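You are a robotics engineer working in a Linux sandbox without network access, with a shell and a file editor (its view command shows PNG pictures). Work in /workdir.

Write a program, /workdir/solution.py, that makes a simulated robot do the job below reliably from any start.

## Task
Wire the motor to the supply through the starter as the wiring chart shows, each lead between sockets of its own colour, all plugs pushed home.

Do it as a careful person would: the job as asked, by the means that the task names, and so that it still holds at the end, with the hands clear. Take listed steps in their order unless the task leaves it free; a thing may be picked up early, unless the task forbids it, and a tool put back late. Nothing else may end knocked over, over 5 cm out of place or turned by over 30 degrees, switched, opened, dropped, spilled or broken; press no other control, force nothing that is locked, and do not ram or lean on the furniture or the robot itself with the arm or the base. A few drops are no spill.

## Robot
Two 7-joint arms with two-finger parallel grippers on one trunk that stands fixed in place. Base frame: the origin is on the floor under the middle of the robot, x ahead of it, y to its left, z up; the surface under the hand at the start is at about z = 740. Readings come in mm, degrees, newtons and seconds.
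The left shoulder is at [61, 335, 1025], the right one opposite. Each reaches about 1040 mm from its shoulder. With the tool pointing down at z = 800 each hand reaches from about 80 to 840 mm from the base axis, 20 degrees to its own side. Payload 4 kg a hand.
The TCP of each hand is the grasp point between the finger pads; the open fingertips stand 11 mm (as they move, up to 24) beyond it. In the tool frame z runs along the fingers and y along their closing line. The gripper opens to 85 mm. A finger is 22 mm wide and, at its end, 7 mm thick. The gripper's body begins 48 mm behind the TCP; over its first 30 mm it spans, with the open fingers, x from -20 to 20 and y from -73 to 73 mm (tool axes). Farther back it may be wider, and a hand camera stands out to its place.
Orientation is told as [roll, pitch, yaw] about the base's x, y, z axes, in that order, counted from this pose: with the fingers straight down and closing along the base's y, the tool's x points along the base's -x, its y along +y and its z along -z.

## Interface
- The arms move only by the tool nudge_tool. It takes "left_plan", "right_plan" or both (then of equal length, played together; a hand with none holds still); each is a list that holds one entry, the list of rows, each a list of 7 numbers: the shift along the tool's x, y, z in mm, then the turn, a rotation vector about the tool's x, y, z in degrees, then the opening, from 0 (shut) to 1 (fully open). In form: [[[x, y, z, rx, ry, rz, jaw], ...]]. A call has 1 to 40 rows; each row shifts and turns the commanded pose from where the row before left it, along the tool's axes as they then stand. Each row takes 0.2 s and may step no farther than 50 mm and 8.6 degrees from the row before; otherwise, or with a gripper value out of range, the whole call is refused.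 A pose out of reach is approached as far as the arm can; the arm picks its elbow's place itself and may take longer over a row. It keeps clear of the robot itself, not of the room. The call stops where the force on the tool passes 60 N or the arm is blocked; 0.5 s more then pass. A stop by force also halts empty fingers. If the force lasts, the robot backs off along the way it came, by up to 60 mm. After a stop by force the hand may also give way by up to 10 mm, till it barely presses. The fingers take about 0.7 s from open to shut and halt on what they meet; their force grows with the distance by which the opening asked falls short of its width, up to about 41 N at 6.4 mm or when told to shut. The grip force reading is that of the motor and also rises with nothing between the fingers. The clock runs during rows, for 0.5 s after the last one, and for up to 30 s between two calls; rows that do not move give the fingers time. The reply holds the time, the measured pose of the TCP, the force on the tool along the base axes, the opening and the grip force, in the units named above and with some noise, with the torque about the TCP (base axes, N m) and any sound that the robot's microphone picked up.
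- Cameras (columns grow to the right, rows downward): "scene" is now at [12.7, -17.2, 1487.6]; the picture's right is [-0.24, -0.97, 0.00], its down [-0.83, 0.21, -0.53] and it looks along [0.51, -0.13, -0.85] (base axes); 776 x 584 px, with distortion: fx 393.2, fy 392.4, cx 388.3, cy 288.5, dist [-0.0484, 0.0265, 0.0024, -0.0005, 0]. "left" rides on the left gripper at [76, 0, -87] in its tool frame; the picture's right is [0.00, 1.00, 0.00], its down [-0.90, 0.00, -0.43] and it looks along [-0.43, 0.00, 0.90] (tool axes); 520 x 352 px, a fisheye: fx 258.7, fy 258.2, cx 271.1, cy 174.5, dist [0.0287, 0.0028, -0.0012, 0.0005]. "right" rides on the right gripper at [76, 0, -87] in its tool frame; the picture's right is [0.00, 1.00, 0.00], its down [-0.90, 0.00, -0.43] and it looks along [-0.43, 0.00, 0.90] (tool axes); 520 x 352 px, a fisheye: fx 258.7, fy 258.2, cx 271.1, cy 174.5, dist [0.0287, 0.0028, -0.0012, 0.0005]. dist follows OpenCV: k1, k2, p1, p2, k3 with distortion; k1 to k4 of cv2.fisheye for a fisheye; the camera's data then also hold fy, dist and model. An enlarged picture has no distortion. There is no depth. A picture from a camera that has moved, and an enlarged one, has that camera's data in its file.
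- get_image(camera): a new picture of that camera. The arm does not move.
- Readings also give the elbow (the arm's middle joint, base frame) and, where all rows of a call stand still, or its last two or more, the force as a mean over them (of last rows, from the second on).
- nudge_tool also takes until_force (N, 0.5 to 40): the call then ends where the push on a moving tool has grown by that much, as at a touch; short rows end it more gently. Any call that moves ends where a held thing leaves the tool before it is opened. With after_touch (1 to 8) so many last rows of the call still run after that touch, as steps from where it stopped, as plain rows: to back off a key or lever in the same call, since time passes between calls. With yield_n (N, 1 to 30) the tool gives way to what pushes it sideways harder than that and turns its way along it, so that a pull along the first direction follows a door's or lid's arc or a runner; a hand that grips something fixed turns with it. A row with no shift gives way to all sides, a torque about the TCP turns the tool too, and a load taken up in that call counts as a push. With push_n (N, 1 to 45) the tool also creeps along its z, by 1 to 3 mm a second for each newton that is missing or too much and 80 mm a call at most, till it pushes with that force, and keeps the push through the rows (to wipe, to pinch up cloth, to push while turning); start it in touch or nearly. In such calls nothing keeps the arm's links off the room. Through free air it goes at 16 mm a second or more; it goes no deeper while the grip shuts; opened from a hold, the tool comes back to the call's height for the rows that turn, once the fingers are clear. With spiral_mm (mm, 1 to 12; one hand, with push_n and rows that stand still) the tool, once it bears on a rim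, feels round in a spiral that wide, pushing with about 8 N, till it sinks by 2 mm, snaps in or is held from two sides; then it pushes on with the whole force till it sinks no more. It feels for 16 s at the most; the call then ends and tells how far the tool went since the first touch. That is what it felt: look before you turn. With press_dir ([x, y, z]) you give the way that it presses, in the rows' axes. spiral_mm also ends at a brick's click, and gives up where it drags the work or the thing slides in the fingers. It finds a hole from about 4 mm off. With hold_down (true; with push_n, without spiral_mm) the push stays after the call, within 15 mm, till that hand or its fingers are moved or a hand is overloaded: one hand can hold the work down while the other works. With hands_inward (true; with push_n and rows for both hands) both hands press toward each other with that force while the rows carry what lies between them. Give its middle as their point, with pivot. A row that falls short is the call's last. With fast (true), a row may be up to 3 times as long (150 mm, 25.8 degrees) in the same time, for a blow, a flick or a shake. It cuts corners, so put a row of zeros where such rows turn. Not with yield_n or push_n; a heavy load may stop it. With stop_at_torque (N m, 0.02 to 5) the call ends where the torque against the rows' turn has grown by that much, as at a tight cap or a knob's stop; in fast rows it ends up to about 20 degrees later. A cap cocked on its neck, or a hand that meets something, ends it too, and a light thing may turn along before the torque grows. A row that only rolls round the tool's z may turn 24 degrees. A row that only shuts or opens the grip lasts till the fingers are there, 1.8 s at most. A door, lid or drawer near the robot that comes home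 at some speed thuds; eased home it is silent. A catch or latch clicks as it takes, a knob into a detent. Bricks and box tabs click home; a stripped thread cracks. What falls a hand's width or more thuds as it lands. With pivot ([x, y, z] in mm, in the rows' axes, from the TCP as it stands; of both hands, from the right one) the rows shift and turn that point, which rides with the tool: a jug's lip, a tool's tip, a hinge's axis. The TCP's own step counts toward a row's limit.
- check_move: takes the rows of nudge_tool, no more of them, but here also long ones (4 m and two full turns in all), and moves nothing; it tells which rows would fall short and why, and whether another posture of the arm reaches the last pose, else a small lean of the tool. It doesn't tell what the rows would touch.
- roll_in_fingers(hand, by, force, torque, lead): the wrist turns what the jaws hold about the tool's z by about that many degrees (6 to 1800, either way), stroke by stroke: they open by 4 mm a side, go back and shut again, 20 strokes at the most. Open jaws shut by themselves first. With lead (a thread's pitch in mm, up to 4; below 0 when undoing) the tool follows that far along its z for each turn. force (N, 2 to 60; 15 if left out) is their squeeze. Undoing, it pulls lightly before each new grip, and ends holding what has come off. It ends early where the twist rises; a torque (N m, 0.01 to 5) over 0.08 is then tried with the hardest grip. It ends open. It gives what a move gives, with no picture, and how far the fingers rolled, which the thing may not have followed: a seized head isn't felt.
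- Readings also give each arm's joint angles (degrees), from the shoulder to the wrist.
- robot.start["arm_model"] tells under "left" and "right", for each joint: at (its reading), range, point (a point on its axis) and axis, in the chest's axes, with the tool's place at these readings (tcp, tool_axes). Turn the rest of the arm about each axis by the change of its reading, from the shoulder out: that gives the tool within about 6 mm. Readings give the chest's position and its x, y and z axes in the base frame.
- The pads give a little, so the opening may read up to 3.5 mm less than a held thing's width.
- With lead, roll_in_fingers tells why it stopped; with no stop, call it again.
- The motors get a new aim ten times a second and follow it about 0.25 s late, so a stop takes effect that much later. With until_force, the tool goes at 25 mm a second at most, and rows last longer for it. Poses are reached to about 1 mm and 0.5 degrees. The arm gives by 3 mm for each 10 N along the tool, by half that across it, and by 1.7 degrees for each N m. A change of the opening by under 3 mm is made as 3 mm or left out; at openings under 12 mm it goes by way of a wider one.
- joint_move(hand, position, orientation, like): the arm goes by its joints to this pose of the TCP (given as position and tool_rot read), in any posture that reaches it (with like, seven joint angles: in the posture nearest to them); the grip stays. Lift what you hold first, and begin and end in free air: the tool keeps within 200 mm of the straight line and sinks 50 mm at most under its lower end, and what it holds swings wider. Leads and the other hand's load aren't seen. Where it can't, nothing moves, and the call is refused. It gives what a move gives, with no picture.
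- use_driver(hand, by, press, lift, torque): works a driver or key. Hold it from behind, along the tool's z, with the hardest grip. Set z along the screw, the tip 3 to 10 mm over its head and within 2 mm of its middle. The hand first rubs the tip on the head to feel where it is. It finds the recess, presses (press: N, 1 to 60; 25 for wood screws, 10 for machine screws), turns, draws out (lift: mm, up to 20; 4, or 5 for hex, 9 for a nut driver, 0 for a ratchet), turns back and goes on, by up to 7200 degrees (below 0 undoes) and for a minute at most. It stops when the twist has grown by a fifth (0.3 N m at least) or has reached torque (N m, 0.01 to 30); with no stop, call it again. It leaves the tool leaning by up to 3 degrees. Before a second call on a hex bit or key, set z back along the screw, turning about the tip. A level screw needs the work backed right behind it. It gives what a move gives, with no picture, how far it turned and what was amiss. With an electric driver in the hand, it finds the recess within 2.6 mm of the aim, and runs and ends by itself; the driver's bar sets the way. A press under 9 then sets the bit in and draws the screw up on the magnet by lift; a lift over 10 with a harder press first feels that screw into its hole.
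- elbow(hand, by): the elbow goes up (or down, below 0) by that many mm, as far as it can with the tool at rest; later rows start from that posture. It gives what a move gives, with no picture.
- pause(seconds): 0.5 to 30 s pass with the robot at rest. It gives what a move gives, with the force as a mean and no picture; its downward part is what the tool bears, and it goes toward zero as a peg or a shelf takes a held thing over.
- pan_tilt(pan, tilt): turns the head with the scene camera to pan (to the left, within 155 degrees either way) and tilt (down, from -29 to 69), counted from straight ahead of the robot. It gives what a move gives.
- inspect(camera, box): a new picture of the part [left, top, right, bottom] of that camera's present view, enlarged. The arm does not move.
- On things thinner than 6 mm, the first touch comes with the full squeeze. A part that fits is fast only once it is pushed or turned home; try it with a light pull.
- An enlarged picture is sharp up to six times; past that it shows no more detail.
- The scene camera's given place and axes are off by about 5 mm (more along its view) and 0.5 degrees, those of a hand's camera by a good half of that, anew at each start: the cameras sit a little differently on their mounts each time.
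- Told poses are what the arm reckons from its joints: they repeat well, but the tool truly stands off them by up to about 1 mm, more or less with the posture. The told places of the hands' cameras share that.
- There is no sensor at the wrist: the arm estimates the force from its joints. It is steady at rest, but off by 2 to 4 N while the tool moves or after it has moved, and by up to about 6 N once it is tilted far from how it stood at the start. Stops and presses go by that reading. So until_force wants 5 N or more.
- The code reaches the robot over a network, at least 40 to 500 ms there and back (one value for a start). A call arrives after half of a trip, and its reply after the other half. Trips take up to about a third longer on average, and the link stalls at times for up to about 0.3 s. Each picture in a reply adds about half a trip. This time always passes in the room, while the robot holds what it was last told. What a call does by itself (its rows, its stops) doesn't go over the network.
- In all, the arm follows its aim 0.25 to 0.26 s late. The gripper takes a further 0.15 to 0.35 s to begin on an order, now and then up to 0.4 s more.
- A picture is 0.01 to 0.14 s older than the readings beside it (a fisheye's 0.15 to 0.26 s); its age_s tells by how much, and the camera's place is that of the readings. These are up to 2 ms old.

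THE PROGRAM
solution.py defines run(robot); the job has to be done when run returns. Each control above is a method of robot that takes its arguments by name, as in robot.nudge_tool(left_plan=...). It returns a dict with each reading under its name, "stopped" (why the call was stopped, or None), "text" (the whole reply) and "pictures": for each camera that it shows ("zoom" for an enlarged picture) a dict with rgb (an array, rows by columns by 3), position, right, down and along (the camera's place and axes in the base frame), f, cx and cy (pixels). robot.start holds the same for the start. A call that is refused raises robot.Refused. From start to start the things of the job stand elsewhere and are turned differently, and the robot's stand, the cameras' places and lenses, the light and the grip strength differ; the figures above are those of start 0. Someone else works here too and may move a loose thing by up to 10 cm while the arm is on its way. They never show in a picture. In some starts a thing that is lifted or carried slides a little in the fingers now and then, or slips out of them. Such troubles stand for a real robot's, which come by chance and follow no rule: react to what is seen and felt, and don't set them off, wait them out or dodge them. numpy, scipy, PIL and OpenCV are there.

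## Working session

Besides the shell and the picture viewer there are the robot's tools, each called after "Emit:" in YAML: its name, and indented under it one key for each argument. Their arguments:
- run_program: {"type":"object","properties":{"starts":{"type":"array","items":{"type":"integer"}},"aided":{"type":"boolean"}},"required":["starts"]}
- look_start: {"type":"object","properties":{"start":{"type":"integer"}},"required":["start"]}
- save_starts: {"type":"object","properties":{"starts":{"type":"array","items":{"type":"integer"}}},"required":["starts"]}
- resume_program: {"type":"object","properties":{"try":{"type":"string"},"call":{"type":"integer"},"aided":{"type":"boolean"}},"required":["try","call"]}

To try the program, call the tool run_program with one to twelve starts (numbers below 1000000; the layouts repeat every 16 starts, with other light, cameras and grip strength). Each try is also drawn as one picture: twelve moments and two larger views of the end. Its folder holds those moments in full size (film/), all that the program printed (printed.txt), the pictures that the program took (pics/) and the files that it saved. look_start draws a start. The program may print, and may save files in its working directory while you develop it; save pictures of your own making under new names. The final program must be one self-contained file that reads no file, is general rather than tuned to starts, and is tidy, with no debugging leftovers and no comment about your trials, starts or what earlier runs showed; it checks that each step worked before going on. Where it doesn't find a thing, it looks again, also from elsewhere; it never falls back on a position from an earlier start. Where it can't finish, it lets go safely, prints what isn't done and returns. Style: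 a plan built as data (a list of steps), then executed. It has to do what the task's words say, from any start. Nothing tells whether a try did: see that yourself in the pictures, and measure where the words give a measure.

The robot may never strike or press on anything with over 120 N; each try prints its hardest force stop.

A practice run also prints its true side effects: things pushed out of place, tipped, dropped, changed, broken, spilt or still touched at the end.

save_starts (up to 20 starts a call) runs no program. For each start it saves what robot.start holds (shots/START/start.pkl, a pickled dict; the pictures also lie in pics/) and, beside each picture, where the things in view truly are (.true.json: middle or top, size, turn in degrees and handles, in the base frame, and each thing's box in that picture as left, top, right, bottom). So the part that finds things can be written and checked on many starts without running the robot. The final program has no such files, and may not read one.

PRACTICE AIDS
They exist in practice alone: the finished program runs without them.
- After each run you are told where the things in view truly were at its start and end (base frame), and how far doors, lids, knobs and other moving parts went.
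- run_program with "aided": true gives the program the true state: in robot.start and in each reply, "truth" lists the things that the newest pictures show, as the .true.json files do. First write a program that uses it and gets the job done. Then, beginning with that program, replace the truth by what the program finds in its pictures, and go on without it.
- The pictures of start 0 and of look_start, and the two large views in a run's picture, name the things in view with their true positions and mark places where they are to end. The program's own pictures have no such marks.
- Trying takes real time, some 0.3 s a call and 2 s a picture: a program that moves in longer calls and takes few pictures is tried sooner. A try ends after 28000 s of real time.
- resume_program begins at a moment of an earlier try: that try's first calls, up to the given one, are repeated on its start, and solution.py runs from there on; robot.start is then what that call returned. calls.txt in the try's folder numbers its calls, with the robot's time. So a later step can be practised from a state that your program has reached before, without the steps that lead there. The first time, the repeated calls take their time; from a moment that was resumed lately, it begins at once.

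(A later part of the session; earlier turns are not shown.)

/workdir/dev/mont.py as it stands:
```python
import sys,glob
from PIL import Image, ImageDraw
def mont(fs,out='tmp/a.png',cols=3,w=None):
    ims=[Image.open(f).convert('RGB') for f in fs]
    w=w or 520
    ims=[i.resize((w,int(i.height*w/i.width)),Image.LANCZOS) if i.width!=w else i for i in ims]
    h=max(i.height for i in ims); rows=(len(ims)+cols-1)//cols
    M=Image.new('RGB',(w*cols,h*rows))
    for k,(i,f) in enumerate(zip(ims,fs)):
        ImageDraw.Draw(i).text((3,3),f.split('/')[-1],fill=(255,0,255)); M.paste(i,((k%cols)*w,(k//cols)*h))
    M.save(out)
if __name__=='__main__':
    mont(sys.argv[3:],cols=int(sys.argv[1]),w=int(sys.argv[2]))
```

View /workdir/runs/025_start33/071_map.jpg

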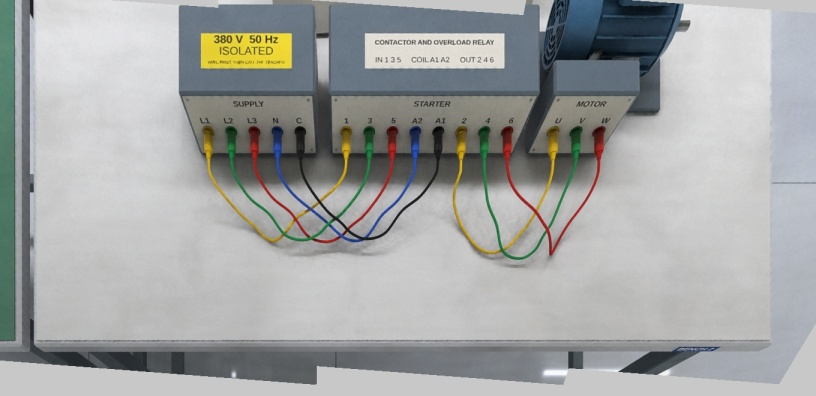

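```bash
cd /workdir && grep -nE '^(survey|CONNECT|pick|chosen|TROUBLE|  seen|  doubt|saved .* map)' runs/025_start46/log.txt | cut -c1-420 | sed -n 1,110p
```

```text
17:saved 1 map
18:survey {} 16 red -33 -471 0 1.00; red -32 -425 1 0.95; red -87 -364 -26 1.00; red -108 -404 -26 1.00; yel -109 -519 -28 1.00; yel -129 -555 -31 1.00; yel -34 -301 9 1.00; yel -39 -256 9 1.00; gre -115 -185 -23 1.00; gre -108 -155 8 1.00; gre -66 93 8 1.00; gre -60 48 8 1.00; blu -84 -84 7 1.00; blu -93 -39 6 1.00; bla -49 -650 0 1.00; bla -49 -696 0 0.99
19:CONNECT ('2', 'U') ['2', 'U']
21:chosen 7.09 [array([ -20., -813.,    0.]), -21.76496789857636, np.float64(-1.0)]
22:pick right red [ -33.1 -471.2    7. ] 0.51 -11.0 0.0 15 0.25
24:  seen [3.1 0.1 0. ] -0.09 1.0
37:saved 2 map
38:survey {} 16 red -46 -815 -29 1.00; red -39 -855 -16 1.00; red -106 -405 -27 1.00; red -87 -364 -26 1.00; yel -108 -518 -29 1.00; yel -129 -554 -31 1.00; yel -34 -301 9 1.00; yel -39 -256 9 1.00; gre -108 -155 8 1.00; gre -115 -185 -23 1.00; gre -60 48 8 1.00; gre -66 93 8 1.00; blu -84 -84 7 1.00; blu -93 -39 6 1.00; bla -49 -650 0 1.00; bla -51 -696 0 0.99
39:CONNECT ('2', 'U') ['2', 'U']
41:chosen 19.64 [array([  30., -753.,    0.]), -8.491047060149837, np.float64(-1.0)]
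42:pick right red [-106.6 -405.9    7. ] -27.34 -11.0 0.0 15 0.25
44:  seen [ 1.4 -0.5  0. ] -0.29 1.0
57:saved 3 map
58:survey {} 16 red 22 -761 -15 1.00; red -38 -855 -16 1.00; red -44 -816 -28 0.96; red 21 -797 -4 1.00; yel -108 -518 -29 1.00; yel -129 -554 -31 1.00; yel -37 -300 52 0.94; yel -30 -323 29 0.77; gre -108 -155 8 1.00; gre -115 -185 -23 1.00; gre -60 48 8 1.00; gre -66 93 8 1.00; blu -84 -84 7 1.00; blu -93 -39 6 1.00; bla -49 -650 0 1.00; bla -49 -696 0 0.99
59:CONNECT ('2', 'U') ['2', 'U']
61:chosen 9.94 ['2', array([-170.3, -657.4,    0. ])]
62:pick right yellow [-108.9 -518.7    7. ] -29.6 -11.0 0.0 15 0.25
64:  seen [ 1.9 -0.2  0. ] -0.13 1.0
95:saved 6 map
96:survey {'2': 1.0} 15 red 22 -761 -16 1.00; red -38 -855 -16 1.00; red -44 -816 -28 0.96; red 21 -797 -4 1.00; yel -194 -613 -88 1.00; yel -39 -302 51 0.93; yel -30 -323 29 0.77; gre -108 -155 8 1.00; gre -115 -185 -23 1.00; gre -66 93 8 1.00; gre -60 48 8 1.00; blu -84 -84 7 1.00; blu -93 -39 6 1.00; bla -49 -650 0 1.00; bla -51 -696 0 0.99
97:CONNECT ('2', 'U') ['U']
98:  doubt [-194.6 -613.1    7. ] 51.02 False True
99:  doubt [ -39.9 -302.7    7. ] 377.99 True True
100:  doubt [ -30.4 -323.3    7. ] 362.25 True True
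101:  doubt [-194.6 -613.1    7. ] 51.02 False True
103:chosen 4.04 ['U']
104:pick right yellow [-194.6 -613.1    7. ] -88.73 -11.0 0.0 15 4.04
106:  seen [ 1.3 -1.8  0. ] -0.07 1.0
134:saved 9 map
135:survey {'2': 1.0, 'U': 1.0} 15 red 22 -761 -16 1.00; red -38 -855 -16 1.00; red -44 -816 -28 0.96; red 21 -797 -4 1.00; yel -37 -300 52 0.94; yel -30 -323 29 0.77; yel -146 -436 -164 0.72; gre -108 -155 8 1.00; gre -115 -185 -23 1.00; gre -60 48 8 1.00; gre -66 93 8 1.00; blu -84 -84 7 1.00; blu -93 -39 6 1.00; bla -49 -650 0 1.00; bla -49 -696 0 0.99
136:CONNECT ('2', 'U') []
137:CONNECT ('4', 'V') ['4', 'V']
140:chosen 75.46 [array([  30., -853.,    0.]), -11.259168310903895, np.float64(-1.0)]
141:pick right yellow [-146.1 -436.3    7. ] -164.75 -11.0 0.0 22 2.0
143:  seen [0.4 6.2 0. ] 17.78 0.63
144:TROUBLE the yellow plug is not where it was seen
148:saved 10 map
149:survey {'2': 1.0, 'U': 1.0} 15 red 22 -761 -15 1.00; red -38 -855 -16 1.00; red -44 -816 -28 0.96; red 21 -797 -4 1.00; yel -36 -299 52 0.94; yel -30 -323 29 0.77; yel -146 -436 -164 0.71; gre -108 -155 8 1.00; gre -115 -185 -23 1.00; gre -60 48 8 1.00; gre -66 93 8 1.00; blu -84 -84 7 1.00; blu -93 -39 6 1.00; bla -49 -650 0 0.99; bla -49 -696 0 0.98
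150:CONNECT ('4', 'V') ['4', 'V']
158:chosen 80.11 [array([  30., -853.,    0.]), -11.259168310903895, np.float64(-1.0)]
159:pick right yellow [-146.1 -436.4    7. ] -164.84 -11.0 14.0 22 6.67
161:  seen [2.9 4.9 0. ] 11.38 0.58
162:TROUBLE the yellow plug is not where it was seen
166:saved 11 map
167:survey {'2': 1.0, 'U': 1.0} 15 red 22 -761 -15 1.00; red -39 -855 -16 1.00; red -44 -816 -28 0.96; red 21 -797 -4 1.00; yel -37 -299 52 0.95; yel -30 -322 30 0.76; yel -146 -436 -164 0.72; gre -108 -155 8 1.00; gre -115 -185 -23 1.00; gre -66 93 8 1.00; gre -60 48 8 1.00; blu -84 -84 7 1.00; blu -93 -39 6 1.00; bla -49 -650 0 1.00; bla -49 -696 0 0.98
168:CONNECT ('4', 'V') ['4', 'V']
180:chosen 82.8 [array([ -70., -793.,    0.]), -11.059376368543615, np.float64(1.0)]
181:pick right yellow [-146.  -436.3    7. ] -164.84 -11.0 0.0 15 0.25
183:  seen [-0.9  4.1  0. ] 17.56 0.61
184:TROUBLE the yellow plug is not where it was seen
188:saved 12 map
189:survey {'2': 1.0, 'U': 1.0} 15 red 22 -761 -15 1.00; red -39 -855 -16 1.00; red -44 -816 -28 0.96; red 21 -797 -4 1.00; yel -39 -301 51 0.93; yel -30 -323 29 0.76; yel -145 -436 -164 0.71; gre -115 -185 -23 1.00; gre -108 -155 8 1.00; gre -66 93 8 1.00; gre -60 48 8 1.00; blu -84 -84 7 1.00; blu -93 -39 6 1.00; bla -49 -650 0 1.00; bla -51 -696 0 0.99
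190:CONNECT ('4', 'V') ['4', 'V']
199:chosen 80.52 [array([  30., -853.,    0.]), -11.259168310903895, np.float64(-1.0)]
200:pick right yellow [-146.  -436.3    7. ] -164.8 -11.0 -14.0 22 6.97
202:  seen [-0.2  9.   0. ] 17.5 0.56
203:TROUBLE the yellow plug is not where it was seen
207:saved 13 map
208:survey {'2': 1.0, 'U': 1.0} 16 red 22 -761 -16 1.00; red -39 -855 -16 1.00; red -44 -816 -28 0.96; red 21 -797 -4 1.00; yel -38 -301 52 0.93; yel -30 -322 30 0.77; yel -145 -436 -164 0.71; yel -66 -342 -132 0.70; gre -108 -155 8 1.00; gre -115 -185 -23 1.00; gre -66 93 8 1.00; gre -60 48 8 1.00; blu -84 -84 7 1.00; blu -93 -39 6 1.00; bla -51 -696 1 0.99; bla -49 -650 0 1.00
209:CONNECT ('4', 'V') ['4', 'V']
222:chosen 82.91 [array([ -70., -733.,    0.]), -9.128488160515635, np.float64(-1.0)]
223:pick right yellow [-146.  -436.3    7. ] -164.78 -7.0 0.0 15 1.25
225:  seen [-0.1  5.6  0. ] 17.97 0.62
226:TROUBLE the yellow plug is not where it was seen
230:saved 14 map
231:survey {'2': 1.0, 'U': 1.0} 15 red 22 -761 -15 1.00; red -39 -855 -16 1.00; red -44 -816 -28 0.96; red 21 -797 -4 1.00; yel -37 -299 52 0.94; yel -30 -323 29 0.77; yel -146 -436 -164 0.71; gre -108 -155 8 1.00; gre -115 -185 -23 1.00; gre -66 93 8 1.00; gre -60 48 8 1.00; blu -84 -84 7 1.00; blu -93 -39 6 1.00; bla -49 -650 0 1.00; bla -50 -696 0 0.99
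232:CONNECT ('4', 'V') ['4', 'V']
246:chosen 84.94 [array([ -70., -793.,    0.]), -11.059376368543615, np.float64(1.0)]
247:pick right yellow [-146.  -436.3    7. ] -164.78 -11.0 0.0 5 2.25
249:  seen [-1.2  3.3  0. ] 17.21 0.62
250:TROUBLE the yellow plug is not where it was seen
254:saved 15 map
255:survey {'2': 1.0, 'U': 1.0} 15 red 22 -761 -15 1.00; red -38 -855 -16 1.00; red -44 -816 -28 0.96; red 21 -797 -4 1.00; yel -37 -300 52 0.93; yel -30 -323 29 0.77; yel -145 -436 -164 0.72; gre -115 -185 -23 1.00; gre -108 -155 8 1.00; gre -66 93 8 1.00; gre -60 48 8 1.00; blu -84 -84 7 1.00; blu -93 -39 6 1.00; bla -49 -650 0 1.00; bla -50 -696 0 0.99
256:CONNECT ('4', 'V') ['4', 'V']
270:chosen 84.47 [array([ -70., -733.,    0.]), -9.128488160515635, np.float64(-1.0)]
271:pick right yellow [-146.  -436.3    7. ] -164.77 -7.0 0.0 22 3.0
273:  seen [0.6 6.2 0. ] 18.16 0.63
274:TROUBLE the yellow plug is not where it was seen
278:saved 16 map
279:survey {'2': 1.0, 'U': 1.0} 15 red 22 -761 -15 1.00; red -39 -855 -16 1.00; red -44 -816 -28 0.96; red 21 -797 -4 1.00; yel -37 -300 52 0.93; yel -30 -323 29 0.77; yel -145 -436 -164 0.71; gre -108 -155 8 1.00; gre -115 -185 -23 1.00; gre -66 93 8 1.00; gre -60 48 8 1.00; blu -84 -84 7 1.00; blu -93 -39 6 1.00; bla -49 -650 0 1.00; bla -51 -696 0 0.99
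280:CONNECT ('4', 'V') ['4', 'V']
282:chosen 32.76 ['4', array([-196.4, -599.7,    0. ])]
283:pick right green [-115.8 -186.     7. ] -23.21 -7.0 0.0 15 7.96
285:  seen [ 1.4 -1.1  0. ] -1.6 1.0
298:TROUBLE the green plug has slid in the fingers
306:saved 18 map
307:survey {'2': 1.0, 'U': 1.0} 15 red 22 -761 -16 1.00; red -39 -855 -16 1.00; red -44 -816 -28 0.96; red 21 -797 -4 1.00; yel -38 -300 52 0.93; yel -30 -323 29 0.76; yel -145 -436 -164 0.72; gre -206 -431 6 0.99; gre -205 -579 -30 1.00; gre -66 93 8 1.00; gre -60 48 8 0.99; blu -84 -84 7 1.00; blu -93 -39 6 1.00; bla -49 -650 0 1.00; bla -50 -696 0 0.99
308:CONNECT ('4', 'V') ['4', 'V']
310:chosen 11.06 ['4', array([-157.8, -660.7,    0. ])]
311:pick right green [-206.9 -431.4    7. ] 6.46 -11.0 0.0 15 0.31
313:  seen [0.5 0.2 0. ] 0.15 1.0
344:saved 21 map
345:survey {'2': 1.0, '4': 1.0, 'U': 1.0} 14 red 22 -761 -15 1.00; red -39 -855 -16 1.00; red -44 -816 -28 0.96; red 21 -797 -4 1.00; yel -37 -299 52 0.94; yel -30 -323 29 0.77; yel -66 -342 -132 0.71; gre -66 93 8 1.00; gre -60 48 8 0.99; gre -171 -640 -79 1.00; blu -84 -84 7 1.00; blu -93 -39 6 1.00; bla -49 -650 0 1.00; bla -51 -696 0 0.99
346:CONNECT ('4', 'V') ['V']
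347:  doubt [-66.9  94.    7. ] 760.18 True False
348:  doubt [-60.4  48.4   7. ] 715.83 True False
349:  doubt [-171.  -640.6    7. ] 25.11 False True
350:  doubt [-171.  -640.6    7. ] 25.11 False True
352:chosen 8.97 ['V']
353:pick right green [-171.  -640.6    7. ] -79.77 -11.0 0.0 15 8.97
355:  seen [ 1.  -1.6  0. ] -1.02 1.0
382:saved 24 map
383:survey {'2': 1.0, '4': 1.0, 'U': 1.0, 'V': 1.0} 13 red 22 -761 -16 1.00; red -39 -855 -16 1.00; red -44 -816 -28 0.96; red 21 -797 -4 1.00; yel -37 -299 52 0.94; yel -30 -323 29 0.77; yel -146 -436 -164 0.72; gre -60 48 8 1.00; gre -66 93 8 1.00; blu -84 -84 7 1.00; blu -93 -39 6 1.00; bla -51 -696 0 0.99; bla -48 -650 0 0.99
384:CONNECT ('4', 'V') []
385:CONNECT ('6', 'W') ['6', 'W']
387:chosen 21.89 ['6', array([-196.4, -635.7,    0. ])]
388:pick right red [  22.3 -761.7    7. ] -16.03 -11.0 0.0 15 0.25
390:  seen [2.1 0.7 0. ] 0.26 1.0
420:saved 27 map
421:survey {'2': 1.0, '4': 1.0, '6': 1.0, 'U': 1.0, 'V': 1.0} 11 red -46 -815 -28 1.00; red -39 -855 -16 1.00; red -207 -637 -76 1.00; yel -37 -300 52 0.94; yel -30 -323 29 0.77; gre -66 93 8 1.00; gre -60 48 8 1.00; blu -84 -84 7 1.00; blu -93 -39 6 1.00; bla -48 -650 0 0.99; bla -51 -696 0 0.99
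```

```bash
cd /workdir && python3 dev/mont.py 2 816 runs/025_start46/001_map.jpg runs/025_start46/002_map.jpg runs/025_start46/003_map.jpg runs/025_start46/009_map.jpg; grep -nE '^(survey|CONNECT|pick|chosen|TROUBLE|  seen|  doubt|saved .* map)' runs/025_start46/log.txt | cut -c1-330 | sed -n 111,175p
```

```text
422:CONNECT ('6', 'W') ['W']
423:  doubt [ -46.2 -815.5    7. ] 234.35 True False
424:  doubt [ -39.2 -855.4    7. ] 270.19 True False
425:  doubt [-207.5 -637.4    7. ] 13.23 False True
426:  doubt [-207.5 -637.4    7. ] 13.23 False True
428:chosen 5.7 ['W']
429:pick right red [-207.5 -637.4    7. ] -76.84 -11.0 0.0 15 5.7
431:  seen [ 1.1 -1.4  0. ] -0.53 1.0
470:saved 30 map
471:survey {'2': 1.0, '4': 1.0, '6': 1.0, 'U': 1.0, 'V': 1.0, 'W': 1.0} 11 red -46 -815 -28 1.00; red -39 -855 -16 1.00; yel -37 -299 52 0.94; yel -30 -323 29 0.77; yel -145 -436 -164 0.73; gre -66 93 8 1.00; gre -60 48 8 0.99; blu -84 -84 7 1.00; blu -93 -39 6 1.00; bla -50 -696 0 0.99; bla -49 -650 0 0.99
472:CONNECT ('6', 'W') []
473:CONNECT ('L1', '1') ['L1', '1']
475:chosen 3.99 [array([-20., 147.,   0.]), -1.263982513750184, np.float64(1.0)]
476:pick left blue [-93.4 -39.9   7. ] 6.89 -11.0 0.0 15 0.25
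478:  seen [1.4 0.6 0. ] -0.01 1.0
491:saved 31 map
492:survey {'2': 1.0, '4': 1.0, '6': 1.0, 'U': 1.0, 'V': 1.0, 'W': 1.0} 11 red -46 -815 -28 1.00; red -39 -855 -16 1.00; yel -38 -300 52 0.95; yel -30 -323 29 0.77; yel -145 -436 -164 0.72; gre -66 93 8 1.00; gre -60 48 8 0.99; blu -38 145 1 1.00; blu -20 191 -4 1.00; bla -51 -696 0 0.99; bla -49 -650 0 0.99
493:CONNECT ('L1', '1') ['L1', '1']
495:chosen 61.62 ['1', array([-188.8,   -1.7,    0. ])]
496:pick right yellow [ -38.2 -300.6    7. ] 52.24 -7.0 -14.0 22 46.57
498:  seen [0.3 0.5 0. ] 0.67 0.99
501:TROUBLE something is in the way of the fingers
505:saved 32 map
506:survey {'2': 1.0, '4': 1.0, '6': 1.0, 'U': 1.0, 'V': 1.0, 'W': 1.0} 12 red -46 -815 -28 1.00; red -39 -855 -16 1.00; yel -40 -301 56 1.00; yel -26 -326 31 0.83; yel -139 -435 27 0.71; yel -66 -344 -130 0.74; gre -60 48 8 0.99; gre -66 93 8 1.00; blu -38 145 1 1.00; blu -20 191 -4 1.00; bla -51 -696 0 0.99; bla -49 -650 0 0.9
507:CONNECT ('L1', '1') ['L1', '1']
509:chosen 43.98 ['1', array([-188.8,   -1.7,    0. ])]
510:pick right yellow [ -66.4 -344.     7. ] -130.94 -11.0 -28.0 5 26.03
512:  seen [5.3 9.9 0. ] 13.45 0.7
513:TROUBLE there is no room for the fingers at the yellow plug
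517:saved 33 map
518:survey {'2': 1.0, '4': 1.0, '6': 1.0, 'U': 1.0, 'V': 1.0, 'W': 1.0} 12 red -46 -815 -28 1.00; red -39 -855 -16 1.00; yel -40 -301 56 0.99; yel -26 -326 32 0.82; yel -139 -435 27 0.71; yel -66 -344 -131 0.74; gre -66 93 8 1.00; gre -60 48 8 1.00; blu -38 145 1 1.00; blu -20 191 -4 1.00; bla -50 -696 0 0.99; bla -49 -650 0 1.0
519:CONNECT ('L1', '1') ['L1', '1']
521:chosen 56.67 ['1', array([-188.8,   -1.7,    0. ])]
522:pick right yellow [ -66.7 -344.2    7. ] -131.08 -17.0 -28.0 5 38.69
524:  seen [ 5.3 10.   0. ] 13.41 0.7
525:TROUBLE there is no room for the fingers at the yellow plug
529:saved 34 map
530:survey {'2': 1.0, '4': 1.0, '6': 1.0, 'U': 1.0, 'V': 1.0, 'W': 1.0} 12 red -46 -815 -28 1.00; red -39 -855 -16 1.00; yel -40 -301 56 0.99; yel -26 -326 32 0.83; yel -139 -435 27 0.71; yel -66 -344 -131 0.74; gre -66 93 8 1.00; gre -60 48 8 1.00; blu -38 145 1 1.00; blu -20 191 -4 1.00; bla -51 -696 0 0.99; bla -49 -650 0 0.9
531:CONNECT ('L1', '1') ['L1', '1']
533:chosen 59.93 ['1', array([-188.8,   -1.7,    0. ])]
534:pick right yellow [ -41.  -301.5    7. ] 56.63 -7.0 -28.0 15 44.82
536:  seen [0.  0.2 0. ] -0.3 1.0
539:TROUBLE something is in the way of the fingers
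543:saved 35 map
544:survey {'2': 1.0, '4': 1.0, '6': 1.0, 'U': 1.0, 'V': 1.0, 'W': 1.0} 11 red -46 -815 -28 1.00; red -39 -855 -16 1.00; yel -44 -304 54 1.00; yel -29 -332 35 0.95; yel -140 -437 28 0.70; gre -66 93 8 1.00; gre -60 48 8 0.99; blu -38 145 1 1.00; blu -20 191 -4 1.00; bla -51 -696 0 0.99; bla -49 -650 0 0.99
545:CONNECT ('L1', '1') ['L1', '1']
547:chosen 40.71 ['1', array([-188.8,   -1.7,    0. ])]
548:pick right yellow [ -44.3 -304.6    7. ] 54.54 -7.0 -14.0 15 25.37
550:  seen [0.2 1.3 0. ] -0.35 1.0
584:saved 38 map
585:survey {'1': 1.0, '2': 1.0, '4': 1.0, '6': 1.0, 'U': 1.0, 'V': 1.0, 'W': 1.0} 9 red -46 -815 -28 1.00; red -39 -855 -16 1.00; yel -183 -53 79 1.00; gre -66 93 8 1.00; gre -60 48 8 0.99; blu -38 145 1 1.00; blu -20 191 -4 1.00; bla -51 -696 0 0.99; bla -49 -650 0 0.99
586:CONNECT ('L1', '1') ['L1']
587:  doubt [-183.5  -53.2    7. ] 52.25 False True
588:  doubt [-183.5  -53.2    7. ] 52.25 False True
590:chosen 5.36 ['L1']
591:pick left yellow [-183.5  -53.2    7. ] 79.18 -11.0 0.0 15 5.36
593:  seen [0.8 1.3 0. ] -0.28 1.0
622:saved 41 map
623:survey {'L1': 1.0, '1': 1.0, '2': 1.0, '4': 1.0, '6': 1.0, 'U': 1.0, 'V': 1.0, 'W': 1.0} 8 red -46 -815 -28 1.00; red -39 -855 -16 1.00; gre -60 48 8 1.00; gre -66 93 8 1.00; blu -38 145 1 1.00; blu -20 191 -4 1.00; bla -51 -696 0 0.99; bla -49 -650 0 0.99
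624:CONNECT ('L1', '1') []
625:CONNECT ('L3', '5') ['L3', '5']
627:chosen 45.04 ['L3', array([-157.8, -300.7,    0. ])]
628:pick right red [ -46.1 -815.6    7. ] -28.62 -11.0 0.0 22 2.0
630:  seen [2.1 0.5 0. ] 0.1 1.0
661:saved 44 map
```

View /workdir/tmp/a.png

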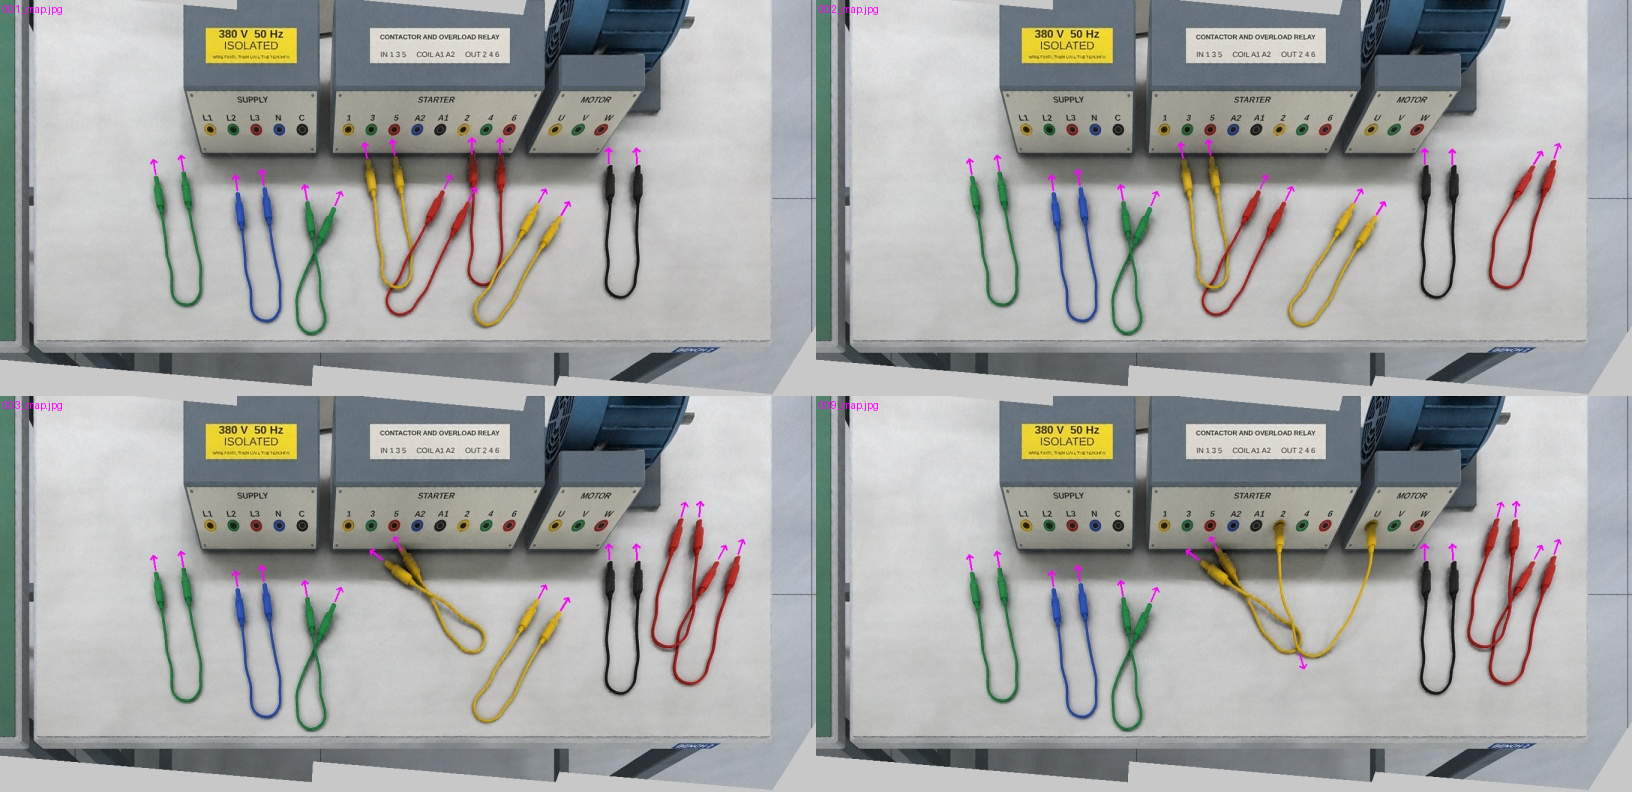

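```bash
cd /workdir && for s in 40 35 43 47; do echo == $s; grep -nE -B7 -A2 '^TROUBLE' runs/025_start$s/log.txt | cut -c1-235; done
```

```text
== 40
161-  check right 14 every row is in reach
162-chosen 57.0 ['4', array([-196.4, -599.7,    0. ])]
163-pick right green [ -42.6 -154.9    7. ] -43.36 -11.0 0.0 22 24.72
164-  t288.5 r go 17 [ -56.2 -142.7  114.3] [-43.4  22.    0. ] rot [-0.1  0.1  0.1] e [-0.1 -0.5 -1.1] F [-0.5  1.6  0.2] w 23.6 0.1 j [ 33  71 -43  32  62  88  81]
165-  seen [ 1.1 -0.2  0. ] -0.72 1.0
166-  t291.3 r go 1 [ -55.  -142.4   80.1] [-44.1  22.    0. ] rot [ 0.1  0.2 -0.2] e [-0.2 -0.2 -0.3] F [-0.7  0.8  0.7] w 23.6 0.1 j [ 33  74 -44  33  64  86  79]
167-  t294.8 r go 12 stopped in row 12 (right hand): the force on the tool changed by as much as was asked; the commanded pose now lies on the row's line, as far along as the tool got [ -52.5 -139.9   39.5] [-44.1  22.    0. ] rot [0. 
168:TROUBLE something is in the way of the fingers
169-  t296.2 r grip [ -52.7 -139.7   39.3] [-44.1  22.    0. ] rot [0. 0. 0.] e [-0.2  0.2 -0.2] F [-1.2  0.1  2.2] w 27.0 0.3 j [ 32  76 -42  36  64  81  75]
170-  t298.2 r go 6 [ -53.  -140.   168.9] [-44.1  22.    0. ] rot [0.2 0.1 0.1] e [-0.5 -0.1 -1.1] F [0.2 0.5 0.1] w 27.0 0.1 j [ 36  70 -41  21  60  95  88]
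--
175-  check right 14 every row is in reach
176-chosen 53.99 ['4', array([-196.4, -599.7,    0. ])]
177-pick right green [ -43.5 -155.1    7. ] -44.63 -7.0 0.0 22 21.86
178-  t311.6 r go 17 [ -53.4 -145.7  114.2] [-44.6  22.    0. ] rot [-0.2 -0.2  0.2] e [ 0.4 -0.7 -1.2] F [-1.2  1.3  0.8] w 27.0 0.1 j [ 33  72 -44  31  64  89  80]
179-  seen [ 1.5 -0.2  0. ] -1.09 1.0
180-  t314.6 r go 1 [ -51.7 -145.3   80.9] [-45.7  22.    0. ] rot [-0.1 -0.1 -0.2] e [ 0.4 -0.3  0.5] F [0.8 0.7 0.8] w 27.0 0.1 j [ 33  74 -43  31  64  87  78]
181-  t318.1 r go 12 stopped in row 12 (right hand): the force on the tool changed by as much as was asked; the commanded pose now lies on the row's line, as far along as the tool got [ -50.9 -144.2   38.1] [-45.7  22.    0. ] rot [0. 
182:TROUBLE something is in the way of the fingers
183-  t320.3 r grip [ -51.7 -145.1   36.8] [-45.7  22.    0. ] rot [ 0.   0.4 -0. ] e [-0.8 -0.9 -1.3] F [0.1 1.  0.2] w 27.0 0.1 j [ 33  77 -42  33  63  83  76]
184-  t322.2 r go 6 [ -51.9 -144.6  169. ] [-45.7  22.    0. ] rot [0.1 0.3 0.2] e [-1.  -0.4 -1. ] F [ 0.   1.5 -0.5] w 27.0 0.0 j [ 36  70 -41  20  60  96  87]
== 35
624-  t908.6 l grip [-177.2  -39.    27. ] [83.2 15.   0. ] rot [ 0.1 -0.  -0.3] e [-0.1  0.1  1.9] F [-1.6  1.9  6.2] w 13.2 31.7 j [ 12  56 -40  91  52  64  23]
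625-  t910.0 l go 3 [-177.2  -40.    75.4] [83.2 15.   0. ] rot [ 0.1  0.1 -0.3] e [-0.1 -0.9  0.3] F [-0.7  2.6  0.8] w 13.2 32.0 j [ 11  51 -42  90  48  68  26]
626-  t913.5 l go 14 [-77.8 -37.3 114.2] [ 0. 15.  0.] rot [ 0.4  0.1 -0.1] e [-0.5 -1.3 -0.8] F [ 0.5  1.  -0.1] w 13.2 32.1 j [ -7  54 -60  91  66  61 107]
627-  t915.4 l go 6 [-78.2 -36.8  64.6] [ 0. 15.  0.] rot [ 0.4  0.1 -0.1] e [-0.9 -0.8 -0.4] F [0.5 0.6 2.5] w 13.2 31.6 j [ -6  58 -57  94  72  56 102]
628-  fit [ -2.    0.8 -14.   -0.2]
629-saved 45 held
630-  sight L2 0.06 [0.  0.8 0.8]
631:TROUBLE the green plug has slid in the fingers
632-  t917.8 l go 1 [-77.9 -36.5  65.2] [ 0. 15.  0.] rot [-0.2  0.1 -0.1] e [ 0.   0.1 -0.1] F [0.7 1.  2.6] w 13.2 32.1 j [ -6  58 -57  94  72  56 102]
633-  t919.3 l go 3 [-78.2 -36.5 109.6] [ 0. 15.  0.] rot [-0.2  0.1 -0.1] e [-0.3  0.1 -0.4] F [ 1.8  0.6 -1.2] w 13.2 31.9 j [ -7  54 -60  92  67  60 107]
== 43
558-pick left green [-85.3  87.4   7. ] 27.59 -11.0 0.0 15 0.25
559-  t736.9 l go 8 [-100.1   80.5  114.8] [27.6 15.   0. ] rot [0.1 0.3 0.1] e [-0.8  0.5 -0.3] F [-0.4  1.3  1.8] w 24.0 0.1 j [-37  46 -57 104  63  53 103]
560-  seen [-0.   0.7  0. ] 0.08 1.0
561-  t738.8 l go 1 [-100.2   79.8   79.6] [27.7 15.   0. ] rot [-0.1 -0.   0.1] e [-0.9 -0.8 -0.5] F [0.1 1.1 0. ] w 24.0 0.0 j [-35  49 -53 106  68  48  98]
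562-  t741.8 l go 12 [-99.9  79.6  26.4] [27.7 15.   0. ] rot [ 0.  -0.1  0.1] e [-0.6 -1.   1.3] F [-0.1  1.5  4. ] w 24.0 0.0 j [-32  54 -48 108  77  44  91]
563-  t743.5 l grip [-99.6  79.3  26.7] [27.7 15.   0. ] rot [ 0.1 -0.2 -0.1] e [-0.3 -1.3  1.6] F [-1.   1.   6.4] w 13.6 30.6 j [-32  54 -48 108  77  44  90]
564-  t744.8 l go 3 stopped in row 3 (left hand): the held thing left the tool; the commanded pose is now the measured one [-100.1   80.2   75.4] [27.7 15.   0. ] rot [0. 0. 0.] e [0. 0. 0.] F [-0.2  1.   1.4] w 0.0 25.0 j [-35  49 -52
565:TROUBLE the plug slipped out of the fingers
566-  t746.2 l grip [-100.1   80.1   75.3] [27.7 15.   0. ] rot [0. 0. 0.] e [ 0.  -0.1 -0.1] F [-0.1  1.1  1.5] w 25.9 0.1 j [-35  49 -52 106  69  48  98]
567-  t747.6 l go 4 [-100.7   80.   170.3] [27.7 15.   0. ] rot [ 0.  -0.2  0.1] e [-0.6 -0.2  0.3] F [-0.6  0.8 -0.1] w 25.9 0.0 j [-40  41 -61 100  56  57 110]
--
656-  t857.3 r go 13 [-119.7 -350.5  450.6] [30.9 35.   0. ] rot [0.4 0.2 0.2] e [-0.5 -0.9  0.6] F [ 0.9 -0.2  0. ] w 13.6 30.9 j [-21  29 -86  78  46  68 149]
657-  t860.3 r go 12 [-119.9 -350.4  395.2] [30.9 35.   0. ] rot [0.4 0.2 0.2] e [-0.7 -0.8  0.2] F [0.2 1.5 1.6] w 13.6 30.3 j [-22  30 -84  88  49  59 144]
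658-  t863.3 r go 12 [ -91.8 -145.   114.8] [ 0. 22.  0.] rot [-0.1 -0.3  0.2] e [-1.9 -1.   0. ] F [-0.1  0.9  0. ] w 13.6 31.0 j [ 33  62 -47  59  66  69  99]
659-  t864.9 r go 5 [ -91.5 -144.4   65.2] [ 0. 22.  0.] rot [ 0.  -0.2  0.2] e [-1.6 -0.4  0.4] F [0.1 0.2 1.3] w 13.6 30.8 j [ 33  66 -45  61  67  64  96]
660-  fit [-11.2   0.1  20.5  -2.7]
661-saved 48 held
662-  sight C 0.08 [0.  0.5 0.2]
663:TROUBLE the black plug has slid in the fingers
664-  t866.9 r go 1 [ -91.4 -144.6   65.5] [ 0. 22.  0.] rot [0.1 0.4 0.1] e [ 0.  -0.1 -0.2] F [-0.2  0.6  1.1] w 13.6 31.3 j [ 33  66 -45  60  67  65  96]
665-  t868.1 r go 3 [ -91.8 -144.1  110.3] [ 0. 22.  0.] rot [0.1 0.3 0.2] e [-0.4  0.4  0.3] F [ 0.2  0.7 -0.6] w 13.6 30.7 j [ 33  63 -46  59  64  68 100]
== 47
107-  t202.4 r go 15 [-227.9 -520.4  113.9] [-93.  15.   0.] rot [-0.3  0.   0.1] e [-0.6 -0.2 -1.2] F [ 1.4 -1.  -0.1] w 24.0 0.0 j [-28  31 -49 123  49  54  33]
108-  seen [ 0.6 -1.1  0. ] -0.11 1.0
109-  t204.9 r go 1 [-226.7 -520.9   79.8] [-93.1  15.    0. ] rot [ 0.1  0.1 -0.3] e [-0.1  0.3 -0.3] F [ 1.2 -1.8 -0.1] w 24.0 0.0 j [-25  36 -45 125  55  49  28]
110-  t208.1 r go 12 [-226.3 -521.1   25.6] [-93.1  15.    0. ] rot [ 0.2 -0.  -0.4] e [0.3 0.1 0.5] F [ 1.2 -2.6  2.3] w 24.0 0.4 j [-20  43 -38 127  66  44  16]
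111-  t209.7 r grip [-226.1 -520.7   26. ] [-93.1  15.    0. ] rot [ 0.2 -0.  -0.3] e [0.5 0.5 0.9] F [ 1.7 -1.7  2.1] w 13.2 32.9 j [-20  43 -38 127  66  44  16]
112-  t211.1 r go 3 [-226.5 -520.9   76. ] [-93.1  15.    0. ] rot [ 0.2 -0.  -0.4] e [0.1 0.3 0.9] F [ 1.5 -2.9 -1.2] w 11.7 1.6 j [-25  36 -44 125  56  49  27]
113-  t211.9 r go 15 stopped in row 1 (right hand): the held thing left the tool; the commanded pose is now the measured one [-223.4 -520.8   75.9] [ 0. 15.  0.] rot [0. 0. 0.] e [0. 0. 0.] F [ 1.1 -2.9 -0.7] w 0.0 25.9 j [-25  36 -44 
114:TROUBLE the plug slipped out of the fingers
115-  t213.3 r grip [-223.5 -520.8   75.8] [ 0. 15.  0.] rot [0. 0. 0.] e [-0.1 -0.  -0.1] F [ 1.  -3.  -0.7] w 26.0 0.0 j [-25  36 -44 125  56  49  28]
116-  t214.9 r go 4 [-223.9 -520.8  170.4] [ 0. 15.  0.] rot [-0.1 -0.   0. ] e [-0.5 -0.   0.4] F [ 1.5 -2.4 -0.3] w 26.0 0.0 j [-47  24 -68 125  48  53  71]
```

```bash
cd /workdir && grep -nE '^(survey|CONNECT|pick|chosen|TROUBLE|saved .* map)' runs/025_start40/log.txt | cut -c1-330 | sed -n 1,45p; ls runs/025_start40/*map.jpg | head -8; python3 dev/mont.py 2 816 $(ls runs/025_start40/*map.jpg | sed -n '1p;3p;5p;7p')
```

```text
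17:saved 1 map
18:survey {} 16 red -85 -473 16 1.00; red -119 -339 2 1.00; red -100 -430 19 1.00; red -117 -385 2 1.00; yel -141 -567 -19 1.00; yel -102 -292 10 1.00; yel -110 -247 10 1.00; yel -126 -524 -18 1.00; gre -42 -155 -43 0.94; gre 33 59 20 0.97; gre 18 103 20 0.97; gre -36 -129 -17 0.86; blu -44 -71 9 1.00; blu -35 -32 5 1.00; bla -1
19:CONNECT ('2', 'U') ['2', 'U']
21:chosen 6.62 [array([ -20., -792.,    0.]), -17.547449946525557, np.float64(-1.0)]
22:pick right red [ -85.1 -473.3    7. ] 16.73 -11.0 0.0 15 0.25
37:saved 2 map
38:survey {} 16 red -33 -834 -12 1.00; red -119 -339 2 1.00; red -42 -802 -27 1.00; red -117 -385 1 1.00; yel -102 -292 10 1.00; yel -143 -594 -97 0.92; yel -110 -247 10 1.00; yel -126 -565 -66 0.91; gre -42 -155 -43 0.94; gre 33 59 20 0.97; gre 19 103 20 0.98; gre -37 -129 -17 0.86; blu -44 -71 9 1.00; blu -35 -32 5 1.00; bla -
39:CONNECT ('2', 'U') ['2', 'U']
41:chosen 29.4 [array([-20., 168.,   0.]), 1.2658095085361676, np.float64(1.0)]
42:pick left red [-117.3 -385.1    7. ] 2.0 -17.0 0.0 15 18.34
57:saved 3 map
58:survey {} 16 red -33 174 -36 1.00; red -19 212 0 1.00; red -33 -834 -12 1.00; red -42 -802 -27 1.00; yel -102 -292 10 1.00; yel -144 -592 -97 0.92; yel -110 -247 10 1.00; yel -127 -563 -67 0.91; gre -42 -154 -43 0.93; gre 18 103 20 0.97; gre 33 59 20 0.97; gre -37 -129 -17 0.86; blu -44 -71 9 1.00; blu -35 -32 5 1.00; bla -14
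59:CONNECT ('2', 'U') ['2', 'U']
61:chosen 22.23 ['2', array([-217.4, -591.7,    0. ])]
62:pick right yellow [-102.1 -292.7    7. ] 10.76 -11.0 0.0 15 0.25
97:saved 6 map
98:survey {'2': 1.0} 15 red -33 174 -36 1.00; red -19 212 0 1.00; red -33 -834 -12 1.00; red -42 -802 -27 1.00; yel -212 -526 -106 1.00; yel -144 -592 -97 0.92; yel -127 -563 -67 0.91; gre -42 -154 -43 0.93; gre 33 59 20 0.97; gre 18 103 20 0.97; gre -37 -129 -17 0.86; blu -44 -71 9 1.00; blu -35 -32 5 1.00; bla -145 -679 15 0.9
99:CONNECT ('2', 'U') ['U']
107:chosen 3.46 ['U']
108:pick right yellow [-212.2 -526.6    7. ] -106.54 -11.0 0.0 15 3.46
137:saved 9 map
138:survey {'2': 1.0, 'U': 1.0} 15 red -33 174 -36 1.00; red -19 212 0 1.00; red -33 -834 -12 1.00; red -42 -802 -27 1.00; yel -144 -592 -96 0.92; yel -128 -563 -67 0.91; yel -115 -484 66 0.71; gre -42 -154 -43 0.93; gre 18 103 20 0.97; gre 33 59 19 0.97; gre -37 -129 -17 0.86; blu -44 -71 9 1.00; blu -35 -32 5 1.00; bla -145 -6
139:CONNECT ('2', 'U') []
140:CONNECT ('4', 'V') ['4', 'V']
142:chosen 35.19 [array([ -20., -712.,    0.]), -6.179374365715812, np.float64(-1.0)]
143:pick right yellow [-144.2 -592.7    7. ] -96.77 -7.0 0.0 15 7.74
158:saved 10 map
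159:survey {'2': 1.0, 'U': 1.0} 14 red -33 174 -36 1.00; red -19 212 0 1.00; red -41 -802 -26 1.00; red -35 -834 -11 1.00; yel -48 -697 26 1.00; yel -35 -755 -19 1.00; gre -42 -154 -43 0.93; gre 33 59 19 0.97; gre 18 103 20 0.97; gre -37 -129 -17 0.86; blu -44 -71 9 1.00; blu -35 -32 5 1.00; bla -144 -679 16 0.99; bla -155 -634 
160:CONNECT ('4', 'V') ['4', 'V']
162:chosen 57.0 ['4', array([-196.4, -599.7,    0. ])]
163:pick right green [ -42.6 -154.9    7. ] -43.36 -11.0 0.0 22 24.72
168:TROUBLE something is in the way of the fingers
172:saved 11 map
173:survey {'2': 1.0, 'U': 1.0} 14 red -33 174 -36 1.00; red -19 212 0 1.00; red -41 -802 -26 1.00; red -35 -834 -11 1.00; yel -48 -697 26 1.00; yel -36 -754 -19 1.00; gre -43 -155 -44 0.96; gre 33 59 20 0.97; gre 18 103 20 0.97; gre -34 -128 -19 0.90; blu -43 -71 9 1.00; blu -35 -32 5 1.00; bla -143 -679 15 0.99; bla -155 -634 
174:CONNECT ('4', 'V') ['4', 'V']
176:chosen 53.99 ['4', array([-196.4, -599.7,    0. ])]
177:pick right green [ -43.5 -155.1    7. ] -44.63 -7.0 0.0 22 21.86
182:TROUBLE something is in the way of the fingers
186:saved 12 map
187:survey {'2': 1.0, 'U': 1.0} 14 red -33 173 -36 1.00; red -19 212 0 1.00; red -42 -802 -26 1.00; red -35 -834 -11 1.00; yel -48 -697 26 1.00; yel -35 -754 -19 1.00; gre -43 -154 -45 1.00; gre -32 -126 -15 0.94; gre 19 103 20 0.98; gre 34 59 19 0.97; blu -43 -71 9 0.99; blu -36 -32 5 0.99; bla -144 -679 16 0.99; bla -155 -634 
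188:CONNECT ('4', 'V') ['4', 'V']
190:chosen 61.0 ['4', array([-196.4, -599.7,    0. ])]
191:pick right green [ -32.6 -126.4    7. ] -15.85 -7.0 0.0 22 26.96
227:saved 15 map
228:survey {'2': 1.0, '4': 1.0, 'U': 1.0} 13 red -33 174 -36 1.00; red -19 212 0 1.00; red -41 -802 -26 1.00; red -35 -834 -11 1.00; yel -48 -697 26 1.00; yel -35 -755 -19 1.00; gre -194 -553 -105 1.00; gre 33 59 20 0.96; gre 18 103 20 0.97; blu -68 -70 14 1.00; blu -83 -50 36 1.00; bla -144 -679 16 0.99; bla -155 -634 15 0.99
runs/025_start40/001_map.jpg
runs/025_start40/002_map.jpg
runs/025_start40/003_map.jpg
runs/025_start40/006_map.jpg
runs/025_start40/009_map.jpg
runs/025_start40/010_map.jpg
runs/025_start40/011_map.jpg
runs/025_start40/012_map.jpg
```

View /workdir/tmp/a.png

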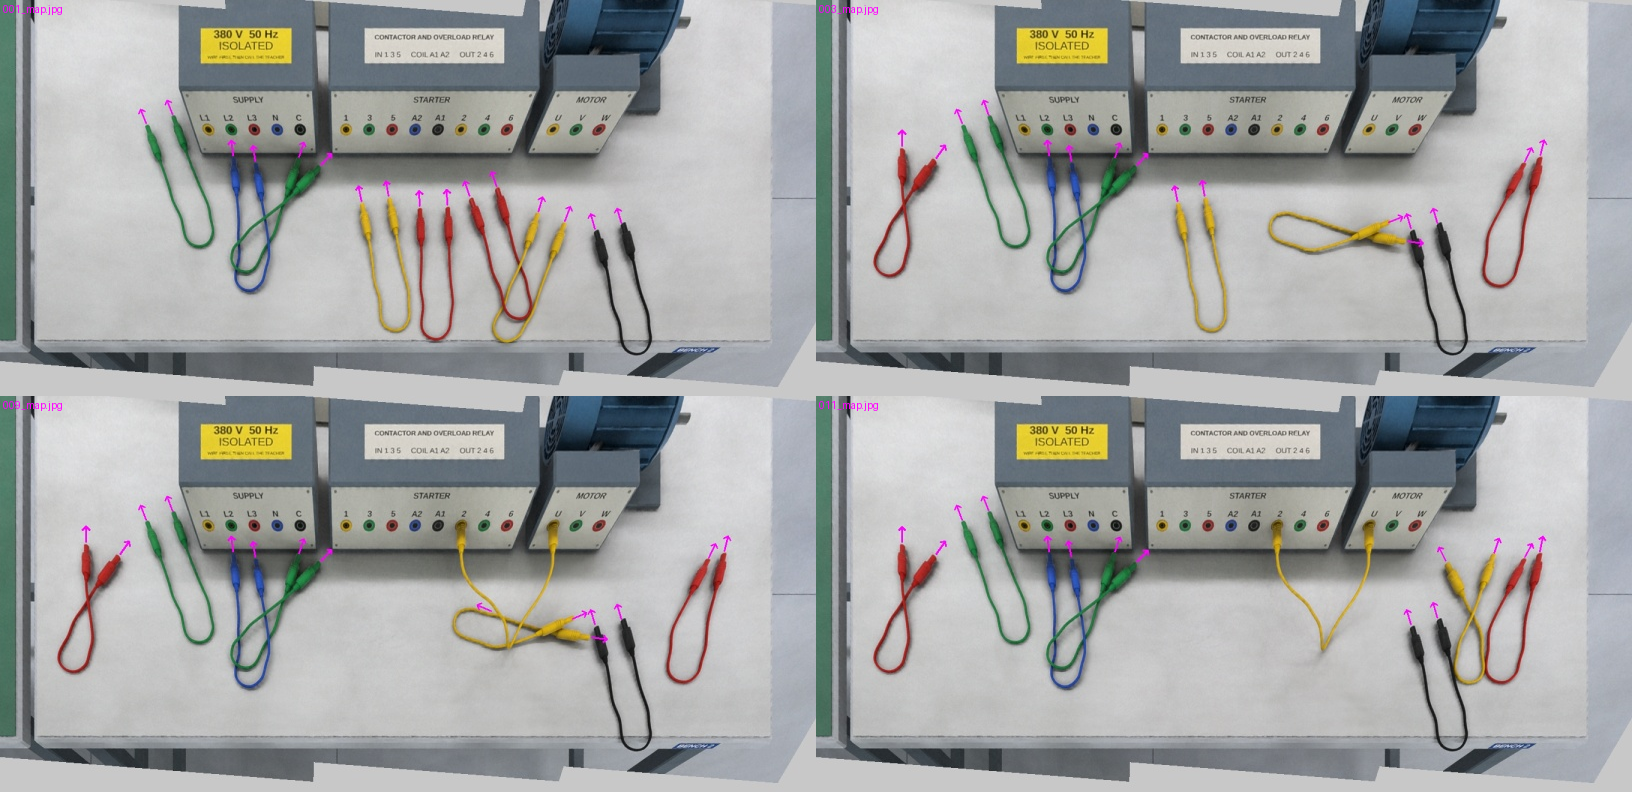

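```bash
cd /workdir && ls tmp | head -50; ls shots | head; grep -l "not where it was seen" runs/*/log.txt; grep -il refus runs/*/log.txt runs/*/printed.txt
```

```text
a.png
b.png
benches.pkl
benches2.pkl
m0.png
m1.png
m2.png
m3.png
rows.pkl
t1.py
t10.py
t11.py
t12.py
t13.py
t2.py
t3.py
t4.py
t5.py
t6.py
t7.py
t8.py
t9.py
0
1
10
11
12
13
14
15
2
3
runs/025_start46/log.txt
```

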